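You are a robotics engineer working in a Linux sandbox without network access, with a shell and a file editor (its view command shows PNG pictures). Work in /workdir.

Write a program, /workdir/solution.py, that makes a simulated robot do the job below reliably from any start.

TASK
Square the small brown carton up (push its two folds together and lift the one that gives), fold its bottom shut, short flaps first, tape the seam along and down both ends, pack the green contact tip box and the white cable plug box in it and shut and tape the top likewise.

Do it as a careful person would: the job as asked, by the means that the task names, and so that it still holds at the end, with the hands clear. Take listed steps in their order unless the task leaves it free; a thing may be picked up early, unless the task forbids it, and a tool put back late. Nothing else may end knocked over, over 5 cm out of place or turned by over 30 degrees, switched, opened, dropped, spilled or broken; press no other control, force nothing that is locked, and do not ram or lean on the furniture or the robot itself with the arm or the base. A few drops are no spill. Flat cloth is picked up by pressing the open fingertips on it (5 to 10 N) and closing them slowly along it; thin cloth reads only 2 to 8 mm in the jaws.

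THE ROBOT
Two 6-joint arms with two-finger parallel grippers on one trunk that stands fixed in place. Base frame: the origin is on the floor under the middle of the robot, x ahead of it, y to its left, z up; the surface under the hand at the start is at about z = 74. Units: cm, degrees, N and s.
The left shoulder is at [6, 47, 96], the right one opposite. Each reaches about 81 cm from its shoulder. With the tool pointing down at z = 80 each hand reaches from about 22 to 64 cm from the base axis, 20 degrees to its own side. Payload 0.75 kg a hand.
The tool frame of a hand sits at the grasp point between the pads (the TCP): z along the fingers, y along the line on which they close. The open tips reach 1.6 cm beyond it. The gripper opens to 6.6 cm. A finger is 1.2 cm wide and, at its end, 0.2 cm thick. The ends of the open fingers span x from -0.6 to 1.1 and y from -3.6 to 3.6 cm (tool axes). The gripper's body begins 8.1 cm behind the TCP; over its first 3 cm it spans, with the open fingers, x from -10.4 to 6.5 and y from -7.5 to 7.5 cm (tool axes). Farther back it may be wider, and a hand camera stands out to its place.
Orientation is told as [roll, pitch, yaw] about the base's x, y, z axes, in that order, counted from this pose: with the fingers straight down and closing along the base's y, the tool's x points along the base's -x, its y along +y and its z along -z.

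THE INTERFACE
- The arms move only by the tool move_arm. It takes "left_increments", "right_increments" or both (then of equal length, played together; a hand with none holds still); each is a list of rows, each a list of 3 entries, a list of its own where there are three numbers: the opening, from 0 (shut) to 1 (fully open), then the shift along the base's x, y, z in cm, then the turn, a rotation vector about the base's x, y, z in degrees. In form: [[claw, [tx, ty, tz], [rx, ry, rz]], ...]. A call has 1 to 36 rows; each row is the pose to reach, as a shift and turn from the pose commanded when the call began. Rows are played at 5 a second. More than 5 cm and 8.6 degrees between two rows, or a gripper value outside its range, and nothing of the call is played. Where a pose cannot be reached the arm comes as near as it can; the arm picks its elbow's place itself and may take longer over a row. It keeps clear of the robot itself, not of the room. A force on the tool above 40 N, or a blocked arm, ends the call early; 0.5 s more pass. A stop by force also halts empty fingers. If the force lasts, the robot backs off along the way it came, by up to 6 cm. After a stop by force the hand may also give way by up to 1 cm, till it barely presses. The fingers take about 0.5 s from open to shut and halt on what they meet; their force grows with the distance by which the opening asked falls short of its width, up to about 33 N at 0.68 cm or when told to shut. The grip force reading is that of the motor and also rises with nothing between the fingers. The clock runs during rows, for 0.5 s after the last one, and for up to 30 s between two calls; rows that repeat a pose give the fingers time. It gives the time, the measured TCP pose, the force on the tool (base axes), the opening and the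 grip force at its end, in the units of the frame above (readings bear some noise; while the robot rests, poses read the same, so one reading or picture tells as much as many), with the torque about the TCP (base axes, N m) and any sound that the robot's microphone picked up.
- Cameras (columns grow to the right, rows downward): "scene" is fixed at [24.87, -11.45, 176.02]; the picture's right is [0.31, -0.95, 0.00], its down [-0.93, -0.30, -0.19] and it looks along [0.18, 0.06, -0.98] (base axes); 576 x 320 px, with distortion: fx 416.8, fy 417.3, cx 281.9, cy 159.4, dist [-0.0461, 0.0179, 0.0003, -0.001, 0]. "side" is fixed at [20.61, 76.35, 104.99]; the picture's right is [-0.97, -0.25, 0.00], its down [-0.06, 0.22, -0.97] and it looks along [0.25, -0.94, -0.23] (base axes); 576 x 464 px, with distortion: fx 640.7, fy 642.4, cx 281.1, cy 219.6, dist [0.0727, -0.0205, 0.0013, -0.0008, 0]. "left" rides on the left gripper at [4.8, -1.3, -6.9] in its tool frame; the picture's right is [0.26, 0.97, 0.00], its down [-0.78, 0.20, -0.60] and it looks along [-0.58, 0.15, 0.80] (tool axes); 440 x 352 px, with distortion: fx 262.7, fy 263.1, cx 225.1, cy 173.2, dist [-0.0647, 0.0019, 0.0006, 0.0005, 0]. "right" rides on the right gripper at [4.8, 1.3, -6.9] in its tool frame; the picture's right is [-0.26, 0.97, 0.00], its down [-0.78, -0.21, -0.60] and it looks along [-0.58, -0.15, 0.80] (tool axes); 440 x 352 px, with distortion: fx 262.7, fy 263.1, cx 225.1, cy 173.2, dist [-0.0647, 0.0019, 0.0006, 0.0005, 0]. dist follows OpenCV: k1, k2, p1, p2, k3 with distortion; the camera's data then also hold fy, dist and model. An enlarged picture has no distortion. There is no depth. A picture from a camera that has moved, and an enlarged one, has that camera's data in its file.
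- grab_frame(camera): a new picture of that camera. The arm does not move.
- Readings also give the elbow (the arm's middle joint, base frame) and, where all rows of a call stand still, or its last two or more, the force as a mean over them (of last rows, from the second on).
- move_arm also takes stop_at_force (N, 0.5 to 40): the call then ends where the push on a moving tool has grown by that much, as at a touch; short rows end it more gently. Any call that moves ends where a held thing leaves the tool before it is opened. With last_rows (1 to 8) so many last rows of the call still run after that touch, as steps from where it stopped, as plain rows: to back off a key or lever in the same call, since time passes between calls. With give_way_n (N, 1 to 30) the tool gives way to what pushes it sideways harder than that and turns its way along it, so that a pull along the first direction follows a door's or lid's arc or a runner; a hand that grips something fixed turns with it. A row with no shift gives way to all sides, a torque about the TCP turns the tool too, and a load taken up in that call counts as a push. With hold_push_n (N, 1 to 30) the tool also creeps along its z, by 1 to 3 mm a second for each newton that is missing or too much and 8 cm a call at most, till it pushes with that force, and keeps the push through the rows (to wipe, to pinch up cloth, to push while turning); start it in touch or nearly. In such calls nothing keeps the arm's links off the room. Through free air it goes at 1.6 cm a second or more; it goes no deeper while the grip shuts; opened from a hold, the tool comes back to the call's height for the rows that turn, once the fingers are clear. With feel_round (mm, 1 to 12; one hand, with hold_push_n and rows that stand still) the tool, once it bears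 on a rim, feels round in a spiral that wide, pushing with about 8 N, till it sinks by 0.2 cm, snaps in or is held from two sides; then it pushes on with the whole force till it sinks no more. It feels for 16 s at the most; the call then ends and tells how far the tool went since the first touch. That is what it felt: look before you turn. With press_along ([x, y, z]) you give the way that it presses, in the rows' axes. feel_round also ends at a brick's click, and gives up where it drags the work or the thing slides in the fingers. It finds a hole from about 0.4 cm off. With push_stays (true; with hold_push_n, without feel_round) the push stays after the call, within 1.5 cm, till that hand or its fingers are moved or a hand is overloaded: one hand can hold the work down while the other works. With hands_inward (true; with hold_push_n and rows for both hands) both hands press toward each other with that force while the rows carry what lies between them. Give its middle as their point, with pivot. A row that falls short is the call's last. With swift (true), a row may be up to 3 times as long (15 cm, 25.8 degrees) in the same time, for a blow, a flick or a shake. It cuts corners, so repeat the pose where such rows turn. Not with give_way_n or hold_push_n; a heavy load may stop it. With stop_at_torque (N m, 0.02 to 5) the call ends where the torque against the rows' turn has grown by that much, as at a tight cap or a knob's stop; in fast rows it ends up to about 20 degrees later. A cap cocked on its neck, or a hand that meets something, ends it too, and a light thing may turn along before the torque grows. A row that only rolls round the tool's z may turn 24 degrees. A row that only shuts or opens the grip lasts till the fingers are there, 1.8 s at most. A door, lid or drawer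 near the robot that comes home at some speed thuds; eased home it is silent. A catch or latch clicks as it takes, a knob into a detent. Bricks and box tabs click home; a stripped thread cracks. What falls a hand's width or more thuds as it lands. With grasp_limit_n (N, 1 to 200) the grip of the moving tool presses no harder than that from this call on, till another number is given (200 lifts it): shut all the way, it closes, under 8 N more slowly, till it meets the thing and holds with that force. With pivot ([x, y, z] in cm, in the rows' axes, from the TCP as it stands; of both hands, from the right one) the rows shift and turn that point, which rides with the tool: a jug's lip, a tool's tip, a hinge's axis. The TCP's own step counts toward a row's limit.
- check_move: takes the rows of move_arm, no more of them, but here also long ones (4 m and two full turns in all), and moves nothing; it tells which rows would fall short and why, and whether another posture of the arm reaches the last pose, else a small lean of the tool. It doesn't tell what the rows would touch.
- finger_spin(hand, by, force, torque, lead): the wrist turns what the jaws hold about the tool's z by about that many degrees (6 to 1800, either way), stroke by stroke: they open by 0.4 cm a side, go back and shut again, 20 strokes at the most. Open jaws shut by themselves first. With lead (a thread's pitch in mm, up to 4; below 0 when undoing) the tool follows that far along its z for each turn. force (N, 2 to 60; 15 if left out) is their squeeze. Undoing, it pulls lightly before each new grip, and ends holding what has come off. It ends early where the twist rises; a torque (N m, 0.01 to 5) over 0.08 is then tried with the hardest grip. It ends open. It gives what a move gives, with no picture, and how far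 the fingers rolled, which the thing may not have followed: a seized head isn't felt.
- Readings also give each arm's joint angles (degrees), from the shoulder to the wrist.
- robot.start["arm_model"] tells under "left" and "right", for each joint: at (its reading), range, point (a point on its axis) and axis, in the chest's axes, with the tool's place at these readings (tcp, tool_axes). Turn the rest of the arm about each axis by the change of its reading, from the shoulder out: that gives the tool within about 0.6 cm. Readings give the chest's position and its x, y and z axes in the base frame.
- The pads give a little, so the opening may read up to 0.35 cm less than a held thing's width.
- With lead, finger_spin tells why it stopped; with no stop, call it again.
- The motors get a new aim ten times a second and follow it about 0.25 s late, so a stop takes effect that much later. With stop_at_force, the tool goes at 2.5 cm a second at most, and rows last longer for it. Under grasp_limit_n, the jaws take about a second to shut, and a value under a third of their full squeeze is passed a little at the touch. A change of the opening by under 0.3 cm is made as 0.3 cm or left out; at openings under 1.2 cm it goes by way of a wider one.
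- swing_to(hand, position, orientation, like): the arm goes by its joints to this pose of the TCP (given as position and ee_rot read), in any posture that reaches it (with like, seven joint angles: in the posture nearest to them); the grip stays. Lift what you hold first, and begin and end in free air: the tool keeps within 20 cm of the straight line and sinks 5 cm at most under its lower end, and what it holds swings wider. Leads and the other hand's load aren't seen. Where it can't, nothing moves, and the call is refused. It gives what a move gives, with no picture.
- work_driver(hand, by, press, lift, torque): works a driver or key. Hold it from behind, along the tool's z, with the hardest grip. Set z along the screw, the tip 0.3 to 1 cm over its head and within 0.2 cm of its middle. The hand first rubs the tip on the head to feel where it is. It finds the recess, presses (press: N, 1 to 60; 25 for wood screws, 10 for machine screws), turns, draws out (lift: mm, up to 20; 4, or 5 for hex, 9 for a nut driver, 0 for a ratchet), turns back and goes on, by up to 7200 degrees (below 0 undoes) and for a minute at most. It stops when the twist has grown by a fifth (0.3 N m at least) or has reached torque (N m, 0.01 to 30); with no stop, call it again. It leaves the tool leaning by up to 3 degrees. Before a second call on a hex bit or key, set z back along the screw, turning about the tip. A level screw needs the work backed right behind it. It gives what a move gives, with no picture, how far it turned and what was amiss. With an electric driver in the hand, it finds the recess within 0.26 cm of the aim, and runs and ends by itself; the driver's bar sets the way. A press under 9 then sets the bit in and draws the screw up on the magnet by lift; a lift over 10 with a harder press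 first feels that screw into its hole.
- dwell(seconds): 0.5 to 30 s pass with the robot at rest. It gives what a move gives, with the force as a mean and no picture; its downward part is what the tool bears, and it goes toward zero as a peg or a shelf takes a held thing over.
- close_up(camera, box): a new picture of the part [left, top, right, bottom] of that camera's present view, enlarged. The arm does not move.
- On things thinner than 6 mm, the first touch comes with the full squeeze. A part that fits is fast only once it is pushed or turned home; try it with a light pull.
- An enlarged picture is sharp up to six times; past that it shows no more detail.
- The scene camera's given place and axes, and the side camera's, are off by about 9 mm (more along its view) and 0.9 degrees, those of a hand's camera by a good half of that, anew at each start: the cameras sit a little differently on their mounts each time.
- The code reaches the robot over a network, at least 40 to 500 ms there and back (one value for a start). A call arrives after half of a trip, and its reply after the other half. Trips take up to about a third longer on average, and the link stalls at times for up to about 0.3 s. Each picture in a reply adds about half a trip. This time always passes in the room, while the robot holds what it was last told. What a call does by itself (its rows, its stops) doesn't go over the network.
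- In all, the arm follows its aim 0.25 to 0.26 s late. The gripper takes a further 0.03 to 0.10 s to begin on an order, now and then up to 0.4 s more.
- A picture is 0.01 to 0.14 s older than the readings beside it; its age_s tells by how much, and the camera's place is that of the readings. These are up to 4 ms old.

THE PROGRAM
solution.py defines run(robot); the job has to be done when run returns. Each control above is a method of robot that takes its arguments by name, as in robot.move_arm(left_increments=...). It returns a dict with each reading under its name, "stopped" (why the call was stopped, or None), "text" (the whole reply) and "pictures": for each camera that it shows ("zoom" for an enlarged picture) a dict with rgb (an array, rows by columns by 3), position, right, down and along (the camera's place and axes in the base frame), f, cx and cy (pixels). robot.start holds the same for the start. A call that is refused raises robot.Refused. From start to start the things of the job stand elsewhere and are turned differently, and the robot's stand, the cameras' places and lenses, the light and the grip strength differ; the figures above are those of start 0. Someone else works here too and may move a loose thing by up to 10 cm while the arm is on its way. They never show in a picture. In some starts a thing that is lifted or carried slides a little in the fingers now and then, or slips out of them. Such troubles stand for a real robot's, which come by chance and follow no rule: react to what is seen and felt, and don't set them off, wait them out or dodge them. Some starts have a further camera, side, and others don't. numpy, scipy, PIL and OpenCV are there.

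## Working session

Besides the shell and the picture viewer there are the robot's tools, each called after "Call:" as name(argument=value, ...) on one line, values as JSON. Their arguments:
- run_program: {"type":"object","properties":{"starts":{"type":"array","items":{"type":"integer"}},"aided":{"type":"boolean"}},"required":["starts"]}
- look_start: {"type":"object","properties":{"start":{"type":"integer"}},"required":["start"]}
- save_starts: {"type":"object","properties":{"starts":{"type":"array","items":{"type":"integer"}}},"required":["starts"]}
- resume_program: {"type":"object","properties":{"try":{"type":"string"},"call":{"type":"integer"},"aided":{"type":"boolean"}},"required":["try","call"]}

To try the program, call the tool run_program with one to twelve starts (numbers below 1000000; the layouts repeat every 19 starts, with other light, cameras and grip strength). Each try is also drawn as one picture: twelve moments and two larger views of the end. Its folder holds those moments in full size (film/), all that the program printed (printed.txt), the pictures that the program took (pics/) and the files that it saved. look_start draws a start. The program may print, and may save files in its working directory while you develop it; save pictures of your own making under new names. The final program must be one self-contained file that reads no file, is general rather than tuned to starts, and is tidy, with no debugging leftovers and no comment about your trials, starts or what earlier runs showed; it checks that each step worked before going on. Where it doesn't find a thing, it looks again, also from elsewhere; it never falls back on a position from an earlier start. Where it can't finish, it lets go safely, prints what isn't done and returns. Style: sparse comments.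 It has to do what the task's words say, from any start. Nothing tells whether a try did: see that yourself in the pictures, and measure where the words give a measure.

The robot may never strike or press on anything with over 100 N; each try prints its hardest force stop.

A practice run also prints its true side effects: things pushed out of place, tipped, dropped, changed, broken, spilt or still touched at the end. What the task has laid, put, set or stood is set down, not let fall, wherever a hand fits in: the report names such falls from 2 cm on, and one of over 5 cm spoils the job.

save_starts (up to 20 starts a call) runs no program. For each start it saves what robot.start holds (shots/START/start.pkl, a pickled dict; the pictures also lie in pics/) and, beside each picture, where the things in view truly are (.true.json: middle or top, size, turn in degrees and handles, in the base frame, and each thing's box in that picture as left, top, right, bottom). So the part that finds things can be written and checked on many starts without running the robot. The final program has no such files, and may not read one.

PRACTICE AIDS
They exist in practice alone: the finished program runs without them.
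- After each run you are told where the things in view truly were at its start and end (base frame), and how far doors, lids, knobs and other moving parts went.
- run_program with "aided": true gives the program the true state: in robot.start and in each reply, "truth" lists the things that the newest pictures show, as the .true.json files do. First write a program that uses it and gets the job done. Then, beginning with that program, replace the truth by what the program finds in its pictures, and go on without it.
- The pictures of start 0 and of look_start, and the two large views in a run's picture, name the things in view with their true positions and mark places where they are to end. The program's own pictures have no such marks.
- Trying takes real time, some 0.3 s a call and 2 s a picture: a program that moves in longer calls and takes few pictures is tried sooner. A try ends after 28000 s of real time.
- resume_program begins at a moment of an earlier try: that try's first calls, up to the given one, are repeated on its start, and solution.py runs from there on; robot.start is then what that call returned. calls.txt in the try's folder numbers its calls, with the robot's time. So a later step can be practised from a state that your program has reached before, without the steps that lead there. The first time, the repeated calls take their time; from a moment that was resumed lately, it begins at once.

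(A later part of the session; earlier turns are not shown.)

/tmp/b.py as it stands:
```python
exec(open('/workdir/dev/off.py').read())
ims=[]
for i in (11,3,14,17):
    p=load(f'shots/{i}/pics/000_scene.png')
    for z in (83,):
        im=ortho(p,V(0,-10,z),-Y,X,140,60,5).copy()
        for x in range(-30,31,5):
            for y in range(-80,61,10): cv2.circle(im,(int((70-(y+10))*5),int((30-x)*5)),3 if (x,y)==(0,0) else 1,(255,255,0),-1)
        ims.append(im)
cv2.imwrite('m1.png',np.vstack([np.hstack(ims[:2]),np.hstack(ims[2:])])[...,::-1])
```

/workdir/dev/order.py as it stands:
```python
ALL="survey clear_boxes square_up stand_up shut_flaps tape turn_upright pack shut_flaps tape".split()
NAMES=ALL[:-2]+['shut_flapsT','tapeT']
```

```bash
cd /workdir; cat dev/p.py; cat dev/b.py; ls runs 2>/dev/null | tail -5; ls | head -50
```

```text
#!/usr/bin/env python3
"""p.py RUN: one line per tape pass"""
import sys,re,glob
for d in sorted(glob.glob(f'/workdir/runs/{sys.argv[1]}_*'),key=lambda d:int(d.split('start')[1])):
    passes=[]; rip=''; T='B'
    for l in open(d+'/log.txt'):
        l=re.sub(r'np.float64|array|[()]','',l)
        if 'MARK pack' in l: T='T'
        if '>>' in l and 'heard' in l: rip+='R'*l.count('rip')+'S'*l.count('snap'); continue
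        if l.startswith('  hold'): hold=[float(x) for x in re.search(r'\[(.*?)\]',l)[1].split()]
        m=re.match(r'\s*(\d+) (-?[\d.]+), (-?[\d.]+)(, -?[\d.]+)?.*roller \[(.*?)\] dev \[(.*?)\] e \[(.*?)\] w ([\d.]+)',l)
        if m:
            a,u=float(m[2]),float(m[3]); r=[float(x) for x in m[5].split()]; dv=[float(x) for x in m[6].split()]
            if a>15 and not m[4]: passes.append({'n':m[1],'T':T,'hold':hold,'w':float(m[8]),1:[],2:[],3:[],'free':(r,u,dv)})
            if m[4] and passes: passes[-1][1 if a>13 else 3 if a<-13 else 2].append((a,u,r,dv,rip))
            if a<-14 and not m[4] and a>-15 and passes: passes[-1]['end']=(r,dv)
            rip=''
    for p in passes:
        def wall(w): return '' if not w else f"y{w[0][2][1]:+.1f} dz{w[0][2][2]-w[0][1]:+.1f} "+'|'.join(''.join((x[4] or '.') for x in w if x[1]==u) for u in dict.fromkeys(x[1] for x in w))
        t=p[2]; r,u,dv=p['free']
        print(d.split('start')[1],p['T'],p['n'],f"h{p['hold'][0]:.0f}/{dv[1]:.0f}",wall(p[1]),'' if not t else f"  top {t[0][2][1]:+.1f} {t[len(t)//2][2][1]:+.1f} {t[-1][2][1]:+.1f} "+''.join(x[4] or '.' for x in t),' ',(f"d{p['end'][1][1]:.0f} " if 'end' in p else '')+wall(p[3]))
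#!/usr/bin/env python3
"""b.py 'steps' | 'steps@run:mark' ...  ('...' in steps = the rest of the job); -m also dry-runs"""
import sys,base64,glob,os,subprocess
os.chdir('/workdir')

exec(open('dev/order.py').read())
args=[a for a in sys.argv[1:] if a!='-m']
head=''.join(open(f).read() for f in sorted(glob.glob('src/[a-z]_*.py'))+['src/dev_head.py']+glob.glob('/tmp/extra.py'))
def expand(steps,mark):
    o=[]; i=NAMES.index(mark)+1 if mark else 0
    for s in steps.split():
        if s=='...': o+=ALL[i:]
        elif s.startswith('..'): j=NAMES.index(s[2:])+1; o+=ALL[i:j]; i=j
        else: o.append(s)
    return o
plans=[]
for a in args:
    steps,_,at=a.partition('@'); state=None; st=0; mark=None
    if at:
        run,mark=at.split(':'); d=glob.glob('runs/'+run.replace('/','_start'))[0]; state=base64.b64encode(open(f'{d}/state_{mark}.bin','rb').read())
        print('resume',d[5:],[l for l in open(d+'/log.txt') if l.startswith('MARK '+mark+' ')][-1].split()[2]); st=int(d.split('start')[1])
    plans.append((expand(steps,mark if mark in NAMES else None),state,st))
if '-m' in sys.argv:
    for p in plans:
        open('solution.py','w').write(head+f'PLANS = {[p[:2]]}\n')
        out=subprocess.run(['python3','dev/mock.py',str(p[2]%19)],capture_output=True,text=True); L=[l[:220] for l in (out.stdout+out.stderr).splitlines() if l and not l.startswith(('  ','MARK'))]
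        print('\n'.join(L[:3]+L[3:][-6:]))
open('solution.py','w').write(head+f'PLANS = {[p[:2] for p in plans]}\n'); subprocess.run(['python3','-m','py_compile','solution.py'])
100_start31
100_start32
100_start34
100_start35
100_start37
__pycache__
dev
m1.png
m2.png
pics
runs
shots
solution.py
src
start0
```

```bash
cd /workdir && cat src/dev_head.py
```

```text
# ---- dev
import json, pickle, base64, time, traceback, zlib
np.set_printoptions(precision=2, suppress=True, linewidth=200)
CAP=1250
MOCK=globals().get('MOCK',False)
def print(*a): pass
def log(*a):
    open('log.txt','a').write(' '.join(f'{x:.2f}' if isinstance(x,(float,np.floating)) else str(x) for x in a)+'\n')
class Spy:
    "counts calls, logs odd replies"
    def __init__(s,robot,n=0): s.r=robot; s.n=n; s.cap=n+CAP; s.start=robot.start; s.Refused=robot.Refused; s.truth=robot.start.get('truth'); s.last={}
    def __getattr__(s,name):
        if name.startswith('__'): raise AttributeError(name)
        def f(**kw):
            try: r=getattr(s.r,name)(**kw)
            except s.r.Refused as e:
                log('  refused',name,str(e)[:200]); s.n+=1; raise
            s.n+=1
            if s.n>s.cap: raise RuntimeError('too many calls')
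            if r.get('truth'): s.truth=r['truth']
            if name in('move_arm','swing_to','dwell'):
                s.last=r
                extra=[l for l in r['text'].split('\n') if l and not l.startswith(('clock','left_','right_','chest','left joints','right joints','stops so far'))]
                if extra and not MOCK: log('  >>',s.n,' | '.join(extra)[:200])
            return r
        return f
def things(t):
    if isinstance(t,dict): t=t.get('things',t)
    return {x['name'].replace('small brown carton','c').replace(' bottom flap','B').replace(' top flap','T').replace(' wall','W').replace('c ','').strip():x for x in t or []}
def tell(t,skip=('bus bar','shirt','cloth','leaflet','box','gun','rag','towel','inside')):
    T=things(t); W=[T[n]['now'] if n!='backW' else 180-T[n]['now'] for n in ('leftW','rightW','backW') if n in T]
    return (f'W{W[0]:.1f} ' if W else '')+' '.join(f"{n}:{x['now']:.0f}" if 'now' in x else f"{n}:{x.get('centre',x.get('top'))} y{x.get('yaw')} t{x.get('tilt')}" for n,x in sorted(T.items()) if not any(k in n for k in skip) and abs(x.get('now',2))>1.5 and n[-1]!='W')
JOB=None
def errs(h): return f"{h.name[0]}{h.at.p-h.goal.p}"
def probe(tag,pic=False,cam='scene'):
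    r=JOB.arms.robot
    if pic: r.grab_frame(camera=cam)
    log('  ',r.n,tag,errs(JOB.left),errs(JOB.right),tell(r.truth) if pic else '')
_travel=Arms.travel
def _travel2(self,paths,*a,**k):
    _travel(self,paths,*a,**k)
    for h in paths:
        d=np.abs(h.q-h.motors-h.offsets).max()
        if d>8: log('  !! posture',self.robot.n,h.name,h.q,h.motors)
Arms.travel=_travel2
_cal=Eyes.calibrate
def _cal2(self,shots,places):
    pickle.dump({'shots':[(s[0],{k:v for k,v in s[1].__dict__.items() if k!='colours'},s[2]) for s in shots],'places':list(places.values())},open('cal.pkl','wb'))
    ok=_cal(self,shots,places); log('  cal',ok,len(shots),self.arms.left.offsets,self.arms.right.offsets); return ok
Eyes.calibrate=_cal2
TN={'flat carton':'c','carton':'c','tape gun':'red tape gun'}
_loc=Eyes.locate
def true_place(thing,truth):
    T=things(truth); t=T.get(TN.get(thing.name,thing.name))
    if not t or 'centre' not in t: return None
    c=vec(*t['centre'])
    if thing is GUN: c=c+rot(Z,t['yaw'])@vec(3.45,1.07,0)
    if isinstance(thing,Carton):
        W=[T[n]['now'] if n!='backW' else 180-T[n]['now'] for n in ('leftW','rightW','backW') if n in T] or [90]
        c=c+8.68*heading(t['yaw']+(W[0] if thing is UPTURNED else -90))
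    return vec(c[0],c[1],t['yaw'])
def _loc2(self,thing,guess,views,*a,**k):
    p=_loc(self,thing,guess,views,*a,**k); t=true_place(thing,self.arms.robot.truth); e=''
    if t is not None and p is not None: e=np.r_[p[:2]-t[:2],wrap(p[2]-t[2],180)].round(1)
    if not MOCK and (isinstance(thing,Carton) or thing is GUN or p is None):
        pickle.dump((thing.name,thing.size[2],guess,[{k:v for k,v in w.__dict__.items() if k!='colours'} for w in views],self.arms.robot.truth),open(f'loc_{self.arms.robot.n}.pkl','wb'))
    log('  see',self.arms.robot.n,thing.name[:5],len(views),p.round(1) if p is not None else f'None near {guess.round()}',e); return p
Eyes.locate=_loc2
NAMED={n:v for n,v in globals().items() if isinstance(v,Thing)}|{f'EDGE{i}':g for i,g in enumerate(GUNS_ON_EDGE)}
class _P(pickle.Pickler):
    def persistent_id(s,o):
        if isinstance(o,Thing): return ('T',next(n for n,v in NAMED.items() if v is o),None)
        if isinstance(o,Pose): return ('P',pickle.dumps(tuple(o)),None)
class _U(pickle.Unpickler):
    def persistent_load(s,i): return NAMED[i[1]] if i[0]=='T' else Pose(*pickle.loads(i[1]))
def dump(job):
    import io
    o=job.eyes.overhead[1]; o={k:(v[:1,:1] if k=='rgb' else v) for k,v in o.__dict__.items() if k!='colours'}
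    d={k:v for k,v in job.__dict__.items() if k not in('arms','eyes','left','right')}
    f=io.BytesIO(); _P(f).dump(([h.__dict__ for h in (job.left,job.right)],(job.eyes.corrections,job.eyes.calibrated),o,d,job.arms.robot.n,job.arms.rips,[b.size for b in BOXES])); return zlib.compress(f.getvalue())
def undump(b):
    import io
    return _U(io.BytesIO(zlib.decompress(b))).load()
def restore(robot,b):
    hs,cor,o,d,n,rips,sizes=undump(b); job=Job.__new__(Job); job.gun=GUN; job.__dict__.update(d); job.gun_slant=(0,65,0)
    for bx,s in zip(BOXES,sorted(sizes,key=lambda s:s[0])): bx.__init__(bx.name,bx.colour,*s)
    A=job.arms=Arms.__new__(Arms); A.robot=Spy(robot,n); A.rips=rips
    for x in hs:
        h=Hand.__new__(Hand); h.__dict__.update(x); setattr(A,h.name,h); setattr(job,h.name,h)
    E=job.eyes=Eyes.__new__(Eyes); E.arms=A; E.corrections,E.calibrated=cor; v=View.__new__(View); v.__dict__.update(o); E.overhead=('scene',v,None); return job
def mark(name):
    JOB.arms.robot.dwell(seconds=0.5)
    open(f'state_{name}.bin','wb').write(dump(JOB)); log('MARK',name,JOB.arms.robot.n)
def pick(robot):
    S=robot.start
    if 'arm_model' in S and S.get('clock',0)==0: return next((p for p in PLANS if not p[1]),PLANS[0])
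    def far(p):
        hs,_,o,*_=undump(base64.b64decode(p[1]))
        if 'left_joint angles' in S: return sum(np.abs(np.delete(S[h['name']+'_joint angles'],2)-h['motors']).sum() for h in hs)
        c=vec(*next(iter(S['pictures'].values()))['position']); return min(np.linalg.norm(c-o['position']),*(np.linalg.norm(c-h['reading'][0]) for h in hs))
    return min((p for p in PLANS if p[1]),key=far)
def run(robot):
    global JOB,STATE
    STEPS,STATE=pick(robot)
    JOB=restore(robot,base64.b64decode(STATE)) if STATE else Job(Spy(robot))
    try:
        for i,s in enumerate(STEPS):
            eval(s if "(" in s else f"attempt({s})",globals(),{n:getattr(JOB,n) for n in dir(JOB)})
            mark(''.join(c for c in s if c.isalnum() or c=='_')+('T' if JOB.carton is UPRIGHT and s not in('pack','turn_upright') else ''))
            if s=='survey': log('  lay',JOB.edge,JOB.flat_place,JOB.work_place,JOB.pack_place)
    except Exception as e: log('FAILED',traceback.format_exc()[-500:] if not isinstance(e,Trouble) else str(e)+' @ '+'>'.join(f.name for f in traceback.extract_tb(e.__traceback__)[2:]))
if MOCK:
    def _sq(self):
        if self.places[FLAT][3]<80: self.break_open(); self.bend_over()
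    Job.square_up=_sq
    def _cb(self):
        for b in BOXES*2: self.places[b]=self.parking(b)[0]
        for i,b in ((6,GREEN_BOX),(7,WHITE_BOX)): w=self.arms.robot.r.world; w[i]=(b.at(self.places[b])[0],w[i][1])
    Job.mock_clear=_cb
    def _sg(self,v): self.gun_hold=held(11,0,0); return True
    _fg=Job.find_gun
    Job.find_gun=lambda self: self.rest(self.right) if GUN in self.places else _fg(self)
    Job.see_hold=_sg
    Job.tape_shows=lambda self,*a:np.array([True])
    Job.check_level=lambda self,*a:None
    def _so(self,c):
        if c in self.places: self.carton=c; self.rest(self.left,self.right)
        return self.carton is c
    Job.stands_open=_so
    _PK=set(); _pb=Job.pack_box
    def _pb2(self,b,t): _pb(self,b,t); _PK.add(b)
    Job.pack_box=_pb2; Job.is_packed=lambda self,b: b in _PK
    _call=Arms.call
    def _call2(self,c,**k): self.rips+=1; return _call(self,c,**k)
    Arms.call=_call2
    _gl=Job.glance
    Job.glance=lambda self,thing,*h: _gl(self,thing,*h) if thing in BOXES and not STATE else True
    _se=Job.search; Job.search_sleeve=lambda self: self.places[FLAT]
    Job.search=lambda self,thing: self.places[thing] if thing in self.places and (STATE or thing is not FLAT and thing not in BOXES) else _se(self,thing)
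def F():
    r=JOB.arms.robot.last or JOB.arms.robot.start; return f" F l{vec(*r['left_ft_force']).round()} r{vec(*r['right_ft_force']).round()}"
def rec(tag=''):
    r=JOB.arms.robot.last
    for h in (JOB.left,JOB.right):
        q=h.solve(h.command,h.motors)
        if q is not None: open('dq.txt','a').write(json.dumps([h.name,str(tag),(q-h.motors).tolist(),h.motors.tolist(),list(r[h.name+'_ft_force']),list(r[h.name+'_moment']),h.lag.tolist()])+'\n')
def gshow(tag,cam='scene'):
    r=JOB.arms.robot; h=JOB.right; F_=F(); r.grab_frame(camera=cam); T=things(r.truth); g=T.get('red tape gun')
    if MOCK or not g or 'centre' not in g: log('  ',r.n,tag,errs(h),F_); return
    C=vec(*g['centre']); H=vec(*g['handles'][0]); G=h.at.R@GUN_HOLD.R.T; d=vec(9.35,1.65,0.1)
    def f(x):
        M=Rotation.from_rotvec(x).as_matrix()@G; e=[*((M@d-(C-H))/0.06),(np.degrees(np.arccos(M[2,2]))-g['tilt'])/0.4,*(G.T@x/vec(.02,.2,.2))]
        e.append(np.hypot(M[0,0],M[1,0])*wrap(bearing(M[:,0])-g['yaw'])/0.4); return e
    x=least_squares(f,np.zeros(3)).x; M=Rotation.from_rotvec(x).as_matrix()@G; P=H+M@vec(23.15,-3.3,0)
    c=true_place(JOB.carton,r.truth) if 'c' in T else JOB.places[JOB.carton]
    if JOB.carton is UPRIGHT: pass
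    yaw=c[2]+180*round((JOB.places[JOB.carton][2]-c[2])/180)
    log('  ',r.n,tag,'roller',((P-on_table(c,JOB.carton.size[2]))@rot(Z,yaw)).round(1),'dev',(G.T@np.degrees(x)).round(),'e',(h.at.p-h.goal.p).round(1),'w',h.width,'c',c.round(1))
def cshow(tag):
    r=JOB.arms.robot; f=F(); r.grab_frame(camera='scene'); T=things(r.truth); c=T.get('c',{})
    log('  ',r.n,tag,errs(JOB.left),errs(JOB.right),f,c.get('centre'),c.get('yaw'),c.get('tilt'))
```

```bash
cd /workdir && python3 dev/p.py 100 && cat dev/r.py | head -40
```

```text
21 B 342 h11/10 y-0.4 dz-0.7 ....|R|R   top -0.3 -0.0 -0.2 RRRRRRRRRRRR   d11 y-0.2 dz-1.3 R|...R|....
21 T 681 h11/12 y-0.3 dz-1.8 R|R|RS   top +0.2 -0.7 -0.7 RRRRRRRRRRRR   d9 y-1.5 dz-1.7 ....|....|....
21 T 799 h9/10 y-0.4 dz-1.7 R|RRS|R   top -0.1 -0.9 -0.8 RRRRRRRRRRRR   d6 y-2.0 dz-1.9 R|....|S...
21 T 900 h11/12 y-0.6 dz-1.5 R|RRS|R   top +0.0 -0.8 -0.7 RRRRRRRRRRRR   d9 y-1.0 dz-1.4 R|.R|RS
22 B 440 h1/2 y-0.2 dz-1.2 ....|....|...R   top -1.0 -0.5 -0.3 ....R........   
22 B 572 h7/9 y-0.0 dz-0.3 ....|....|....   top -0.4 +0.0 +0.1 ................   
22 B 814 h4/5 y+0.0 dz-1.7 ....|R|R   top -0.0 -1.1 -0.0 RR....R....................R........   d9 y+0.0 dz+1.5 R|....|....
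23 B 328 h2/6 y+1.0 dz-1.7 ....|....|R   top +1.4 +0.7 +0.9 RRRRRRRRRRRR   d3 y+0.1 dz-1.7 R|.R|....
23 T 703 h12/13 y-0.2 dz-1.1 R|RS|R   top +0.1 +0.3 +0.1 RRRRRRRRRRRR   d11 y-0.2 dz-1.2 R|R|RRS
23 T 810 h6/7 y+0.1 dz-1.5 R|RS|R   top +0.3 +0.1 +0.2 RRRRRRRRRRRR   d6 y-0.0 dz-1.0 R|R|RRS
24 B 312 h10/11 y+0.1 dz-1.1 ....|R|R   top -0.0 -0.3 -0.6 RRRRRRRRRRRR   d9 y-0.4 dz-1.6 R|..R|....
24 T 656 h12/13 y-0.4 dz-1.8 R|RRS|R   top -0.0 -1.1 -1.1 RRRRRRRRRRRR   d9 y-1.4 dz-1.7 ..R|.R|RS
25 B 323 h11/13 y-0.1 dz-1.3 ....|R|R   top -0.3 -0.5 -0.8 RRRRRRRRRRRR   d10 y-0.8 dz-1.3 R|..R|....
25 T 638 h14/16 y-0.4 dz-1.6 R|RRS|R   top -0.0 -0.1 -0.2 RRRRRRRRRRRR   d14 y-0.1 dz-1.7 R|..R|.RS
27 B 351 h13/13 y-0.1 dz-0.8 ....|.R|R   top +0.1 +0.1 +0.1 RRRRRRRRRRRR   d13 y+0.4 dz-1.4 ..R|R|R
27 T 732 h13/13 y-0.1 dz-1.0 R|RS|R   top -0.1 -0.2 +0.2 RRRRRRRRRRRR   d13 y-0.3 dz-1.3 R|..R|RS
29 B 320 h9/12 y+0.1 dz-1.4 ....|R|R   top +0.5 -1.0 -0.8 RRRRRRRRRRRR   d9 y-1.1 dz-1.4 R|....|....
29 B 442 h9/12 y+0.2 dz-1.3 ....|.R|R   top +0.9 -0.3 -0.6 RRRRRRRRRRRR   d8 y-1.2 dz-1.6 .R|R|R
29 T 731 h8/11 y-0.0 dz-0.7 R|RS|....   top +0.2 -0.2 -0.5 RRRRRRRRRRRR   d8 y-0.5 dz-0.8 R|R|R
31 B 311 h9/10 y-0.2 dz-1.0 ....|R|R   top +0.1 -0.7 -0.9 RRRRRRRRRRRR   d7 y-1.1 dz-1.2 R|...R|....
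31 T 631 h-1/-8 y-2.6 dz-4.0 ....|....|....   top -3.2 -5.9 -4.7 ................   
31 T 740 h7/5 y-1.5 dz+2.0 .R|.R|.R   top -1.5 -2.5 -4.1 ................   
32 B 333 h11/12 y+0.2 dz-0.9 ....|R|R   top +0.4 -0.8 -0.9 RRRRRRRRRRRR   d10 y-0.4 dz-1.2 R|....|R
32 T 773 h13/14 y-0.2 dz-0.7 R|RS|....   top -0.1 -0.4 -0.7 R....RRR....RRRRRR   d12 y-1.1 dz-1.4 R|...R|.RS
34 B 340 h10/9 y-0.1 dz-1.0 ....|.R|R   top -0.3 -0.6 -3.6 RRRRRRRRRRR..S.   d7 y-1.3 dz-1.9 ....|....|....
34 B 510 h11/11 y+0.3 dz-1.3 ....|...R|..R   top +0.8 +0.4 -0.4 RRRRRRRRRRRR   d7 y-1.2 dz-1.4 R|.R|....
34 T 824 h13/13 y-0.2 dz-1.2 R|RS|R   top +0.3 -0.2 -0.2 RRRRRRRRRRRR   d12 y-0.5 dz-1.4 R|.R|RS
35 B 432 h5/5 y+0.0 dz-1.5 ....|.R|R   top +1.2 -0.8 -1.0 R.RRRRRRRRRRR   d4 y-1.4 dz-1.4 R|....|....
35 B 559 h-0/1 y-0.1 dz-1.8 ....|.R|.R   top +1.2 +0.9 -2.3 RR........................................   d-17 y-4.5 dz+2.1 ....|....|....
37 B 300 h15/16 y-0.2 dz-1.6 ....|R|.R   top -0.2 -0.1 -0.6 RRRRRRRRRRRR   d15 y-0.4 dz-2.2 R|R|....
37 T 632 h15/16 y-0.4 dz-1.3 R|.RS|R   top -0.1 -0.2 -0.3 RRRRRRRRRRRR   d14 y-0.4 dz-2.4 R|R|RS
#!/usr/bin/env python3
"""r.py RUN [width]: one line per start with marks, retries and stops"""
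import sys,re,glob
for d in sorted(glob.glob(f'/workdir/runs/{sys.argv[1]}_*'),key=lambda d:int(d.split('start')[1])):
    out=d.split('start')[1]+':'; last=None; n=0
    for l in open(d+'/log.txt'):
        t=None
        m=re.match(r'\s*(?:>> |see )?(\d+) ',l); n=m[1] if m else n
        if l.startswith('MARK'): t=l.split()[1][:4]+l.split()[2]
        elif 'RETRY' in l: t='R['+' '.join(l.split()[1:-1])[:34]+'@'+l.split()[-1].split('>')[min(1,l.count('>'))][:12]+']'
        elif 'FAILED' in l: t='FAIL '+l[7:60]
        elif 'snap' in l: t='s'
        elif 'thud' in l: t='thud'
        elif l.startswith('  gun lies') and l.split()[2]!='0': t='gun'+l.split()[2]
        elif l.startswith('  hold'): t='h'
        if t and t!=last: out+=' '+(f'{n}' if t[0]=='R' else '')+t
        last=t or last
    print(out[:int(sys.argv[2]) if len(sys.argv)>2 else 600])
```

```bash
cd /workdir && grep -n "" runs/100_start22/log.txt | sed -n '/MARK shut_flaps /,$p' | cut -c1-230 | head -70
```

```text
108:MARK shut_flaps 326
109:  see 329 tape  2 [ 58.7 -59.6 -12.4] 
110:  see 329 tape  2 [ 59.  -60.2   8. ] 
111:  see 329 tape  2 [ 58.8 -63.1  -2.1] 
112:  see 329 tape  2 None near [ 58. -61. -44.] 
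113:  see 329 tape  2 [  58.2  -56.8 -179.9] 
114:  gun lies 0 [ 58.66 -59.63 -12.39] None
115:  see 332 tape  1 [ 58.5 -59.6 -12.2] [ 0.2 -0.   0.8]
116:   335 gun l[-0.19 -0.25 -0.15] r[ 0.35  0.18 -0.09] W88.8 backB:90 backT:3 c:[54.0, -6.8, 87.6] y133.0 t90 frontB:90 leftB:90 rightB:90
117:  see 337 carto 1 [ 47.9 -12.7 -46.8   1.8  90.   90.   90.   90. ] [ 0.3 -0.2  0.2]
118:  tilt (-10, 65, 0) 9.29
119:  hold [ 1.03 -0.25 -0.22  0.23] [0.41 0.94 0.5  0.07] 0.67
120:  hold [ 1.18 -0.   -0.3   0.23] [0.29 0.49 0.31 0.06] 0.57
121:  tilt (-30, 65, 0) 6.00
122:  >> 346 stopped in row 5 (right hand): the arm was blocked; the commanded pose is now the measured one
123:  >> 347 stopped in row 7 (right hand): the arm was blocked; the commanded pose is now the measured one
124:  RETRY the arm was stopped: stopped in row 7 (right hand): the arm was blocked; the commanded pose is now the measured one tape>lay_tape>move>play
125:  >> 348 right hand out of reach, approached as far as the arm can: row 7 (row 7: the arm is stretched; short by 1.0 cm and 0.0 degrees)
126:  >> 349 right hand out of reach, approached as far as the arm can: row 4 (row 4: the arm is stretched; short by 0.7 cm and 0.0 degrees)
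127:  >> 350 right hand out of reach, approached as far as the arm can: row 1 (row 1: the arm is stretched; short by 1.0 cm and 1.0 degrees)
128:  see 363 tape  2 [ 58.1 -58.8  -7.8] 
129:  see 363 tape  2 [ 58.8 -59.3  13.8] 
130:  see 363 tape  2 [ 58.5 -62.3   2.6] 
131:  see 363 tape  2 [ 57.2 -57.9 -62.1] 
132:  see 363 tape  2 [  57.1  -55.9 -174.4] 
133:  gun lies 0 [ 58.08 -58.8   -7.76] None
134:  see 366 tape  2 [ 58.1 -58.8  -7.7] 
135:  see 366 tape  2 [ 58.5 -59.4  12.8] 
136:  see 366 tape  2 [ 58.5 -62.3   2.5] 
137:  see 366 tape  2 None near [ 57. -60. -44.] 
138:  see 366 tape  2 [  57.2  -55.9 -174.4] 
139:  gun lies 0 [ 58.11 -58.79  -7.69] None
140:  see 369 tape  1 [ 58.  -58.9  -7.6] [ 0.1 -0.1  0.4]
141:   374 gun l[-0.17 -0.18  0.79] r[ 0.34 -0.54  0.56] W88.8 backB:77 backT:2 c:[54.1, -6.7, 87.6] y133.0 t90 frontB:76 leftB:89 rightB:89
142:  see 376 carto 1 [ 48.  -12.7 -46.9   1.9  90.   90.   90.   90. ] [ 0.3 -0.2  0.1]
143:  tilt (-10, 65, 0) 8.33
144:  hold [ 3.03 -0.22 -0.26  0.77] [0.37 0.95 0.52 0.06] 0.67
145:  hold [ 3.01 -0.66 -0.02  0.83] [0.28 0.47 0.31 0.06] 0.70
146:  tilt (-30, 65, 0) 6.12
147:  >> 386 stopped in row 5 (right hand): the arm was blocked; the commanded pose is now the measured one
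148:  >> 387 stopped in row 6 (right hand): the arm was blocked; the commanded pose is now the measured one
149:  RETRY the arm was stopped: stopped in row 6 (right hand): the arm was blocked; the commanded pose is now the measured one tape>lay_tape>move>play
150:  >> 388 right hand out of reach, approached as far as the arm can: row 10 (row 10: the arm is stretched; short by 1.2 cm and 1.0 degrees)
151:  >> 392 stopped in row 15 (right hand): the held thing left the tool; the commanded pose is now the measured one
152:  RETRY a thing slipped out of the fingers return_gun>put_gun_back>_travel2>travel>move>play
153:  see 397 tape  2 [ 56.5 -64.2  20.6] 
154:  see 397 tape  2 [ 57.  -64.7  42.7] 
155:  see 397 tape  2 [ 57.2 -65.   41.2] 
156:  see 397 tape  2 [ 50.6 -67.2 -13. ] 
157:  see 397 tape  2 None near [  53.  -62. -140.] 
158:  gun lies 0 [ 56.47 -64.16  20.58] None
159:  see 400 tape  2 [ 56.4 -64.2  20.6] 
160:  see 400 tape  2 [ 57.  -64.7  42.4] 
161:  see 400 tape  2 [ 57.6 -65.1  40.6] 
162:  see 400 tape  2 [ 50.7 -67.2 -12.4] 
163:  see 400 tape  2 None near [  53.  -62. -140.] 
164:  gun lies 0 [ 56.43 -64.17  20.63] None
165:  see 402 tape  1 [ 56.6 -64.1  20.8] [ 0.4 -0.2  0.8]
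166:   405 gun l[ 0.13  0.48 -0.56] r[ 0.08  0.02 -0.12] W88.8 backB:90 backT:2 c:[54.1, -6.7, 87.6] y133.0 t90 frontB:88 leftB:90 rightB:90
167:  see 416 tape  2 [ 58.3 -58.9  -7.5] 
168:  see 416 tape  2 [ 58.6 -59.4  13.7] 
169:  see 416 tape  2 [ 58.4 -62.1   3.6] 
170:  see 416 tape  2 None near [ 57. -60. -44.] 
171:  see 416 tape  2 [  58.4  -56.  -173. ] 
172:  gun lies 0 [ 58.31 -58.89  -7.5 ] None
173:  see 419 tape  2 [ 58.3 -58.9  -7.4] 
174:  see 419 tape  2 [ 58.6 -59.4  14.2] 
175:  see 419 tape  2 [ 58.3 -62.2   3.3] 
176:  see 419 tape  2 [ 57.4 -58.4 -60.2] 
177:  see 419 tape  2 None near [  57.  -56. -172.] 
```

```bash
cd /workdir && ls runs/100_start22 | head -20; sed -n '340,351p' runs/100_start22/calls.txt | cut -c1-600
```

```text
cal.pkl
calls.txt
film
film.png
gun_341.pkl
gun_343.pkl
gun_380.pkl
gun_382.pkl
gun_433.pkl
gun_435.pkl
gun_566.pkl
gun_568.pkl
gun_807.pkl
gun_809.pkl
loc_1003.pkl
loc_1010.pkl
loc_1017.pkl
loc_1024.pkl
loc_1030.pkl
loc_1033.pkl
340 564.1 s move_arm
341 564.2 s close_up
342 565.7 s move_arm
343 565.8 s close_up
344 567.9 s move_arm
345 568.9 s move_arm
346 570.6 s move_arm
347 572.5 s move_arm
348 574.5 s move_arm
349 575.9 s move_arm
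350 576.7 s move_arm
351 581.1 s move_arm
```

```bash
cd /workdir && cat dev/mock.py | head -80; cat dev/vgun.py | head -30
```

```text
"""mock.py start : dry run of solution.py on ideal arms with a flat-shaded static world"""
import sys,os,pickle,json,glob
MD=os.environ.get('MD','/tmp/mock'); os.makedirs(MD,exist_ok=True); os.chdir(MD); open('log.txt','w')
exec(open('/workdir/dev/env.py').read())
class Mock:
    class Refused(Exception): pass
    def __init__(s,st):
        s.start=pickle.load(open(f'/workdir/shots/{st}/start.pkl','rb')); s.T=tr(st); s.n=0
        s.h={n:Hand(n,s.start) for n in('left','right')}; s.p={n:h.reading for n,h in s.h.items()}; s.w={n:6.6 for n in s.h}; s.q={n:h.motors for n,h in s.h.items()}
        s.start['truth']=list(s.T.values()); s.rows=0; s.tip=1; s.held={}; s.gun=0; s.trace=[]
        s.mount={n:(s.p[n].R.T@View(s.start['pictures'][n]).axes,(View(s.start['pictures'][n]).position-s.p[n].p)@s.p[n].R) for n in s.h}
        s.world=[(c,(205,170,125)) for c in FLAT.at(flat(s.T))]+[(t.at([*s.T[t.name]['centre'][:2],s.T[t.name]['yaw']])[0],c) for t,c in((GREEN_BOX,(60,160,90)),(WHITE_BOX,(235,235,235)))]
        g=s.T.get('red tape gun') or {'centre':[52,-55,77],'yaw':5}; c=vec(*g['centre'])+rot(Z,g['yaw'])@vec(3.45,1.07,0)
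        s.world+=[(k,(200,50,50)) for k in GUN.at([c[0],c[1],g['yaw']])]
        E=[27,38,25,36,25,32,27,26,28,33,26,18,27,25,34,26,20,31,27][st%19]; s.back=[(block((x,x+(E-5)/3),(y,y+20),(74,)),(90,90,90)) for x in 5+np.arange(3)*(E-5)/3 for y in range(-100,60,20)]
        for n,t in s.T.items():
            if n.startswith('folded') and 'size' in t: s.back.append((block(*[(-k/2,k/2) for k in t['size'][:2]],(0,))@rot(Z,t['yaw']).T+vec(*t['centre'][:2],76),(230,110,40)))
    def reply(s):
        r={'stopped':None,'text':'heard: rip' if s.gun else '','pictures':{}}
        for n,h in s.h.items():
            r[n+'_position']=s.p[n].p; r[n+'_ee_rot']=Rotation.from_matrix(s.p[n].R@DOWN.T).as_euler('xyz',degrees=True)
            r[n+'_joint angles']=np.insert(s.q[n],2,0); r[n+'_grip_width']=s.w[n]; r[n+'_ft_force']=np.zeros(3); r[n+'_moment']=np.zeros(3); r[n+'_finger_force']=0
        return r
    def body(s,n,q):
        h=s.h[n]; pose,_,pts=h.chain(q); seg=lambda a,b,m:np.linspace(a,b,m)
        loc=[(seg(vec(0,0,1.6),vec(0,y,-8),5),1) for y in(-4,4)]+[(seg(vec(0,-7.5,-9.5),vec(0,7.5,-9.5),8),1.5),(seg(vec(0,0,-10),vec(-9.4,0,-10.5),5),1.5),(seg(vec(0,0,-10),vec(5,0,-7.5),3),1.8)]
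        P=[(pose.p+l@pose.R.T,r) for l,r in loc]+[(seg(pose.p-11*pose.R[:,2],pts[3],5),3),(seg(pts[3],pts[2],12),3.2),(seg(pts[2],pts[1],12),3.5)]
        if n=='right' and s.gun:
            H=held(10,0,0); P+=[(pose.p+(l-H.p)@H.R@pose.R.T,r) for l,r in((seg(vec(-18,-2.8,3),vec(-5,-2.8,3),7),1.7),(drum(3.5,(2,4)),1.8),(seg(vec(4,-3,3),ROLLER,4),2))]
        return np.vstack([p for p,r in P]),np.concatenate([[r]*len(p) for p,r in P])
    def gaps(s,tr):
        m=max(len(v) for v in tr.values()); best=(99,0)
        for i in range(0,m):
            (a,ra),(b,rb)=[s.body(n,tr[n][min(i,len(tr[n])-1)]) for n in s.h]
            best=min(best,((np.linalg.norm(a[:,None]-b,axis=2)-ra[:,None]-rb).min(),i))
        if best[0]<float(os.environ.get('GAP',2.5)):
            import traceback; open('log.txt','a').write(f'GAP {best[0]:.1f} row {best[1]}/{m} '+'>'.join(f.name for f in traceback.extract_stack()[3:-5])+'\n')
    def move_arm(s,**k):
        tr={n:[s.q[n]] for n in s.h}
        for n,h in s.h.items():
            rows=k.get(n+'_increments')
            if not rows: continue
            assert 1<=len(rows)<=36; last=p0=s.p[n]; s.rows+=len(rows)
            for c,t,r in rows:
                P=Pose(p0.p+t,from_rotvec(r)@p0.R); assert steps_between(last,P,5,8.6)==1 and 0<=c<=1.0001; q=h.solve(P,s.q[n]); s.q[n]=s.q[n] if q is None else q
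                if q is None or (q<LIMITS[:,0]).any() or (q>LIMITS[:,1]).any(): open('log.txt','a').write(f'MOCK {n} bad pose {P.p} q {q} '+'>'.join(f.name for f in __import__('traceback').extract_stack()[5:-5])+'\n')
                last=P; tr[n].append(s.q[n])
            s.p[n]=last; s.w[n]=c*6.6
            for i,t in((6,GREEN_BOX),(7,WHITE_BOX)):
                sol,col=s.world[i]
                if c==0 and i not in s.held and s.w[n]==0 and getattr(s,'tip',None) is not None and len(rows)<8 and np.linalg.norm(p0.p-sol.mean(0)-(TIP+t.size[2]/2)*Z)<5.5 and abs(p0.p[2]+TIP*p0.R[2,2]-sol[:,2].max())<1.2: s.world[i]=(sol+(last.p-p0.p)*vec(1,1,0),col)
                elif s.held.get(i,(None,))[0]==n:
                    s.world[i]=(s.held[i][1]@last.R.T+last.p,col)
                    if c*6.6>t.size[1]: del s.held[i]
                    else: s.w[n]=t.size[1]-.2
                elif c==0 and np.linalg.norm(sol.mean(0)-last.p)<2.5: s.held[i]=(n,(sol-last.p)@last.R); s.w[n]=t.size[1]-.2
            if s.w[n]==0 and n=='right' and np.linalg.norm(s.world[-1][0].mean(0)-last.p)<6: s.gun=1
            if c>.5 and n=='right': s.gun=0
            if s.gun and n=='right': s.w[n]=2.17
            if s.w[n]==0: s.w[n]=0.26
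        s.gaps(tr)
        return s.reply()
    def swing_to(s,hand,position,orientation,like):
        s.p[hand]=Pose(vec(*position),Rotation.from_euler('xyz',orientation,degrees=True).as_matrix()@DOWN); s.q[hand]=s.h[hand].solve(s.p[hand],np.delete(like,2)); return s.reply()
    def dwell(s,**k): return s.reply()
    def pic(s,cam,box=None):
        p=dict(s.start['pictures'][cam])
        if cam in s.h:
            A=s.p[cam].R@s.mount[cam][0]; p.update(right=A[:,0],down=A[:,1],along=A[:,2],position=s.p[cam].p+s.p[cam].R@s.mount[cam][1])
        if box is not None:
            k=min(576/(box[2]-box[0]),320/(box[3]-box[1])); p.update(f=p['f']*k,fy=None,dist=None,cx=288+(p['cx']-(box[0]+box[2])/2)*k,cy=160+(p['cy']-(box[1]+box[3])/2)*k)
        v=View(p); im=np.zeros_like(p['rgb']); im[:]=(85,120,165)
        im=cv2.resize(im,None,fx=4,fy=4)
        for sol,c in s.back+s.world: cv2.fillConvexPoly(im,cv2.convexHull((((v.project(sol)+.5)*4-.5)*16).astype(np.int32)),c,cv2.LINE_8,4)
        p['rgb']=cv2.resize(im,v.size,interpolation=cv2.INTER_AREA); return p
    def grab_frame(s,camera): return {'pictures':{camera:s.pic(camera)},'text':'','truth':list(s.T.values())}
    def close_up(s,camera,box): return {'pictures':{'zoom':s.pic(camera,box)},'text':'','truth':list(s.T.values())}
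if __name__=='__main__':
    for st in sys.argv[1:]:
        G={'MOCK':True,'__name__':'solution'}; exec(open('/workdir/solution.py').read(),G); m=Mock(int(st))
import sys,pickle,glob,os
os.chdir('/workdir')
exec(''.join(open(f).read() for f in sorted(glob.glob('src/[a-z]_*.py'))+['src/dev_head.py']))
def log(*a): print(*a)
def true_dev(tool,truth):
    g=things(truth).get('red tape gun')
    if not g or 'centre' not in g: return None
    C=vec(*g['centre']); H=vec(*g['handles'][0]); G=tool.R@GUN_HOLD.R.T; d=vec(9.35,1.65,0.1)
    def f(x):
        M=Rotation.from_rotvec(x).as_matrix()@G; e=[*((M@d-(C-H))/0.06),(np.degrees(np.arccos(M[2,2]))-g['tilt'])/0.4,*(G.T@x/vec(.02,.2,.2))]
        e.append(np.hypot(M[0,0],M[1,0])*wrap(bearing(M[:,0])-g['yaw'])/0.4); return e
    x=least_squares(f,np.zeros(3)).x; M=Rotation.from_rotvec(x).as_matrix()@G
    return G.T@np.degrees(x), H+M@vec(23.15,-3.3,0)
def cases(pat='096_start*'):
    for f in sorted(glob.glob(f'runs/{pat}/gun_*.pkl'),key=lambda f:(f.split('/')[1],int(f.split('_')[-1][:-4]))):
        z,tool,truth,place=pickle.load(open(f,'rb')); v=View.__new__(View); v.__dict__.update(z['zoom'])
        yield f.split('/')[1][4:]+':'+f.split('_')[-1][:-4],v,Pose(*tool),truth
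def draw(view,solids,rays=None,col=(255,255,255)):
    im=view.rgb.copy()
    for c in solids: cv2.polylines(im,[cv2.convexHull(view.project(c).astype(np.int32))],True,col,1)
    if rays is not None:
        for p in view.middle+view.focal*rays[:,:2]: cv2.circle(im,tuple(p.astype(int)),2,(0,255,0),-1)
    return im
def sheet(ims,cols,s=.7):
    ims=[cv2.resize(i,(int(576*s),int(320*s)),interpolation=cv2.INTER_AREA) for i in ims]
    while len(ims)%cols: ims.append(ims[0]*0)
    cv2.imwrite('m1.png',np.vstack([np.hstack(ims[i:i+cols]) for i in range(0,len(ims),cols)])[...,::-1])
```

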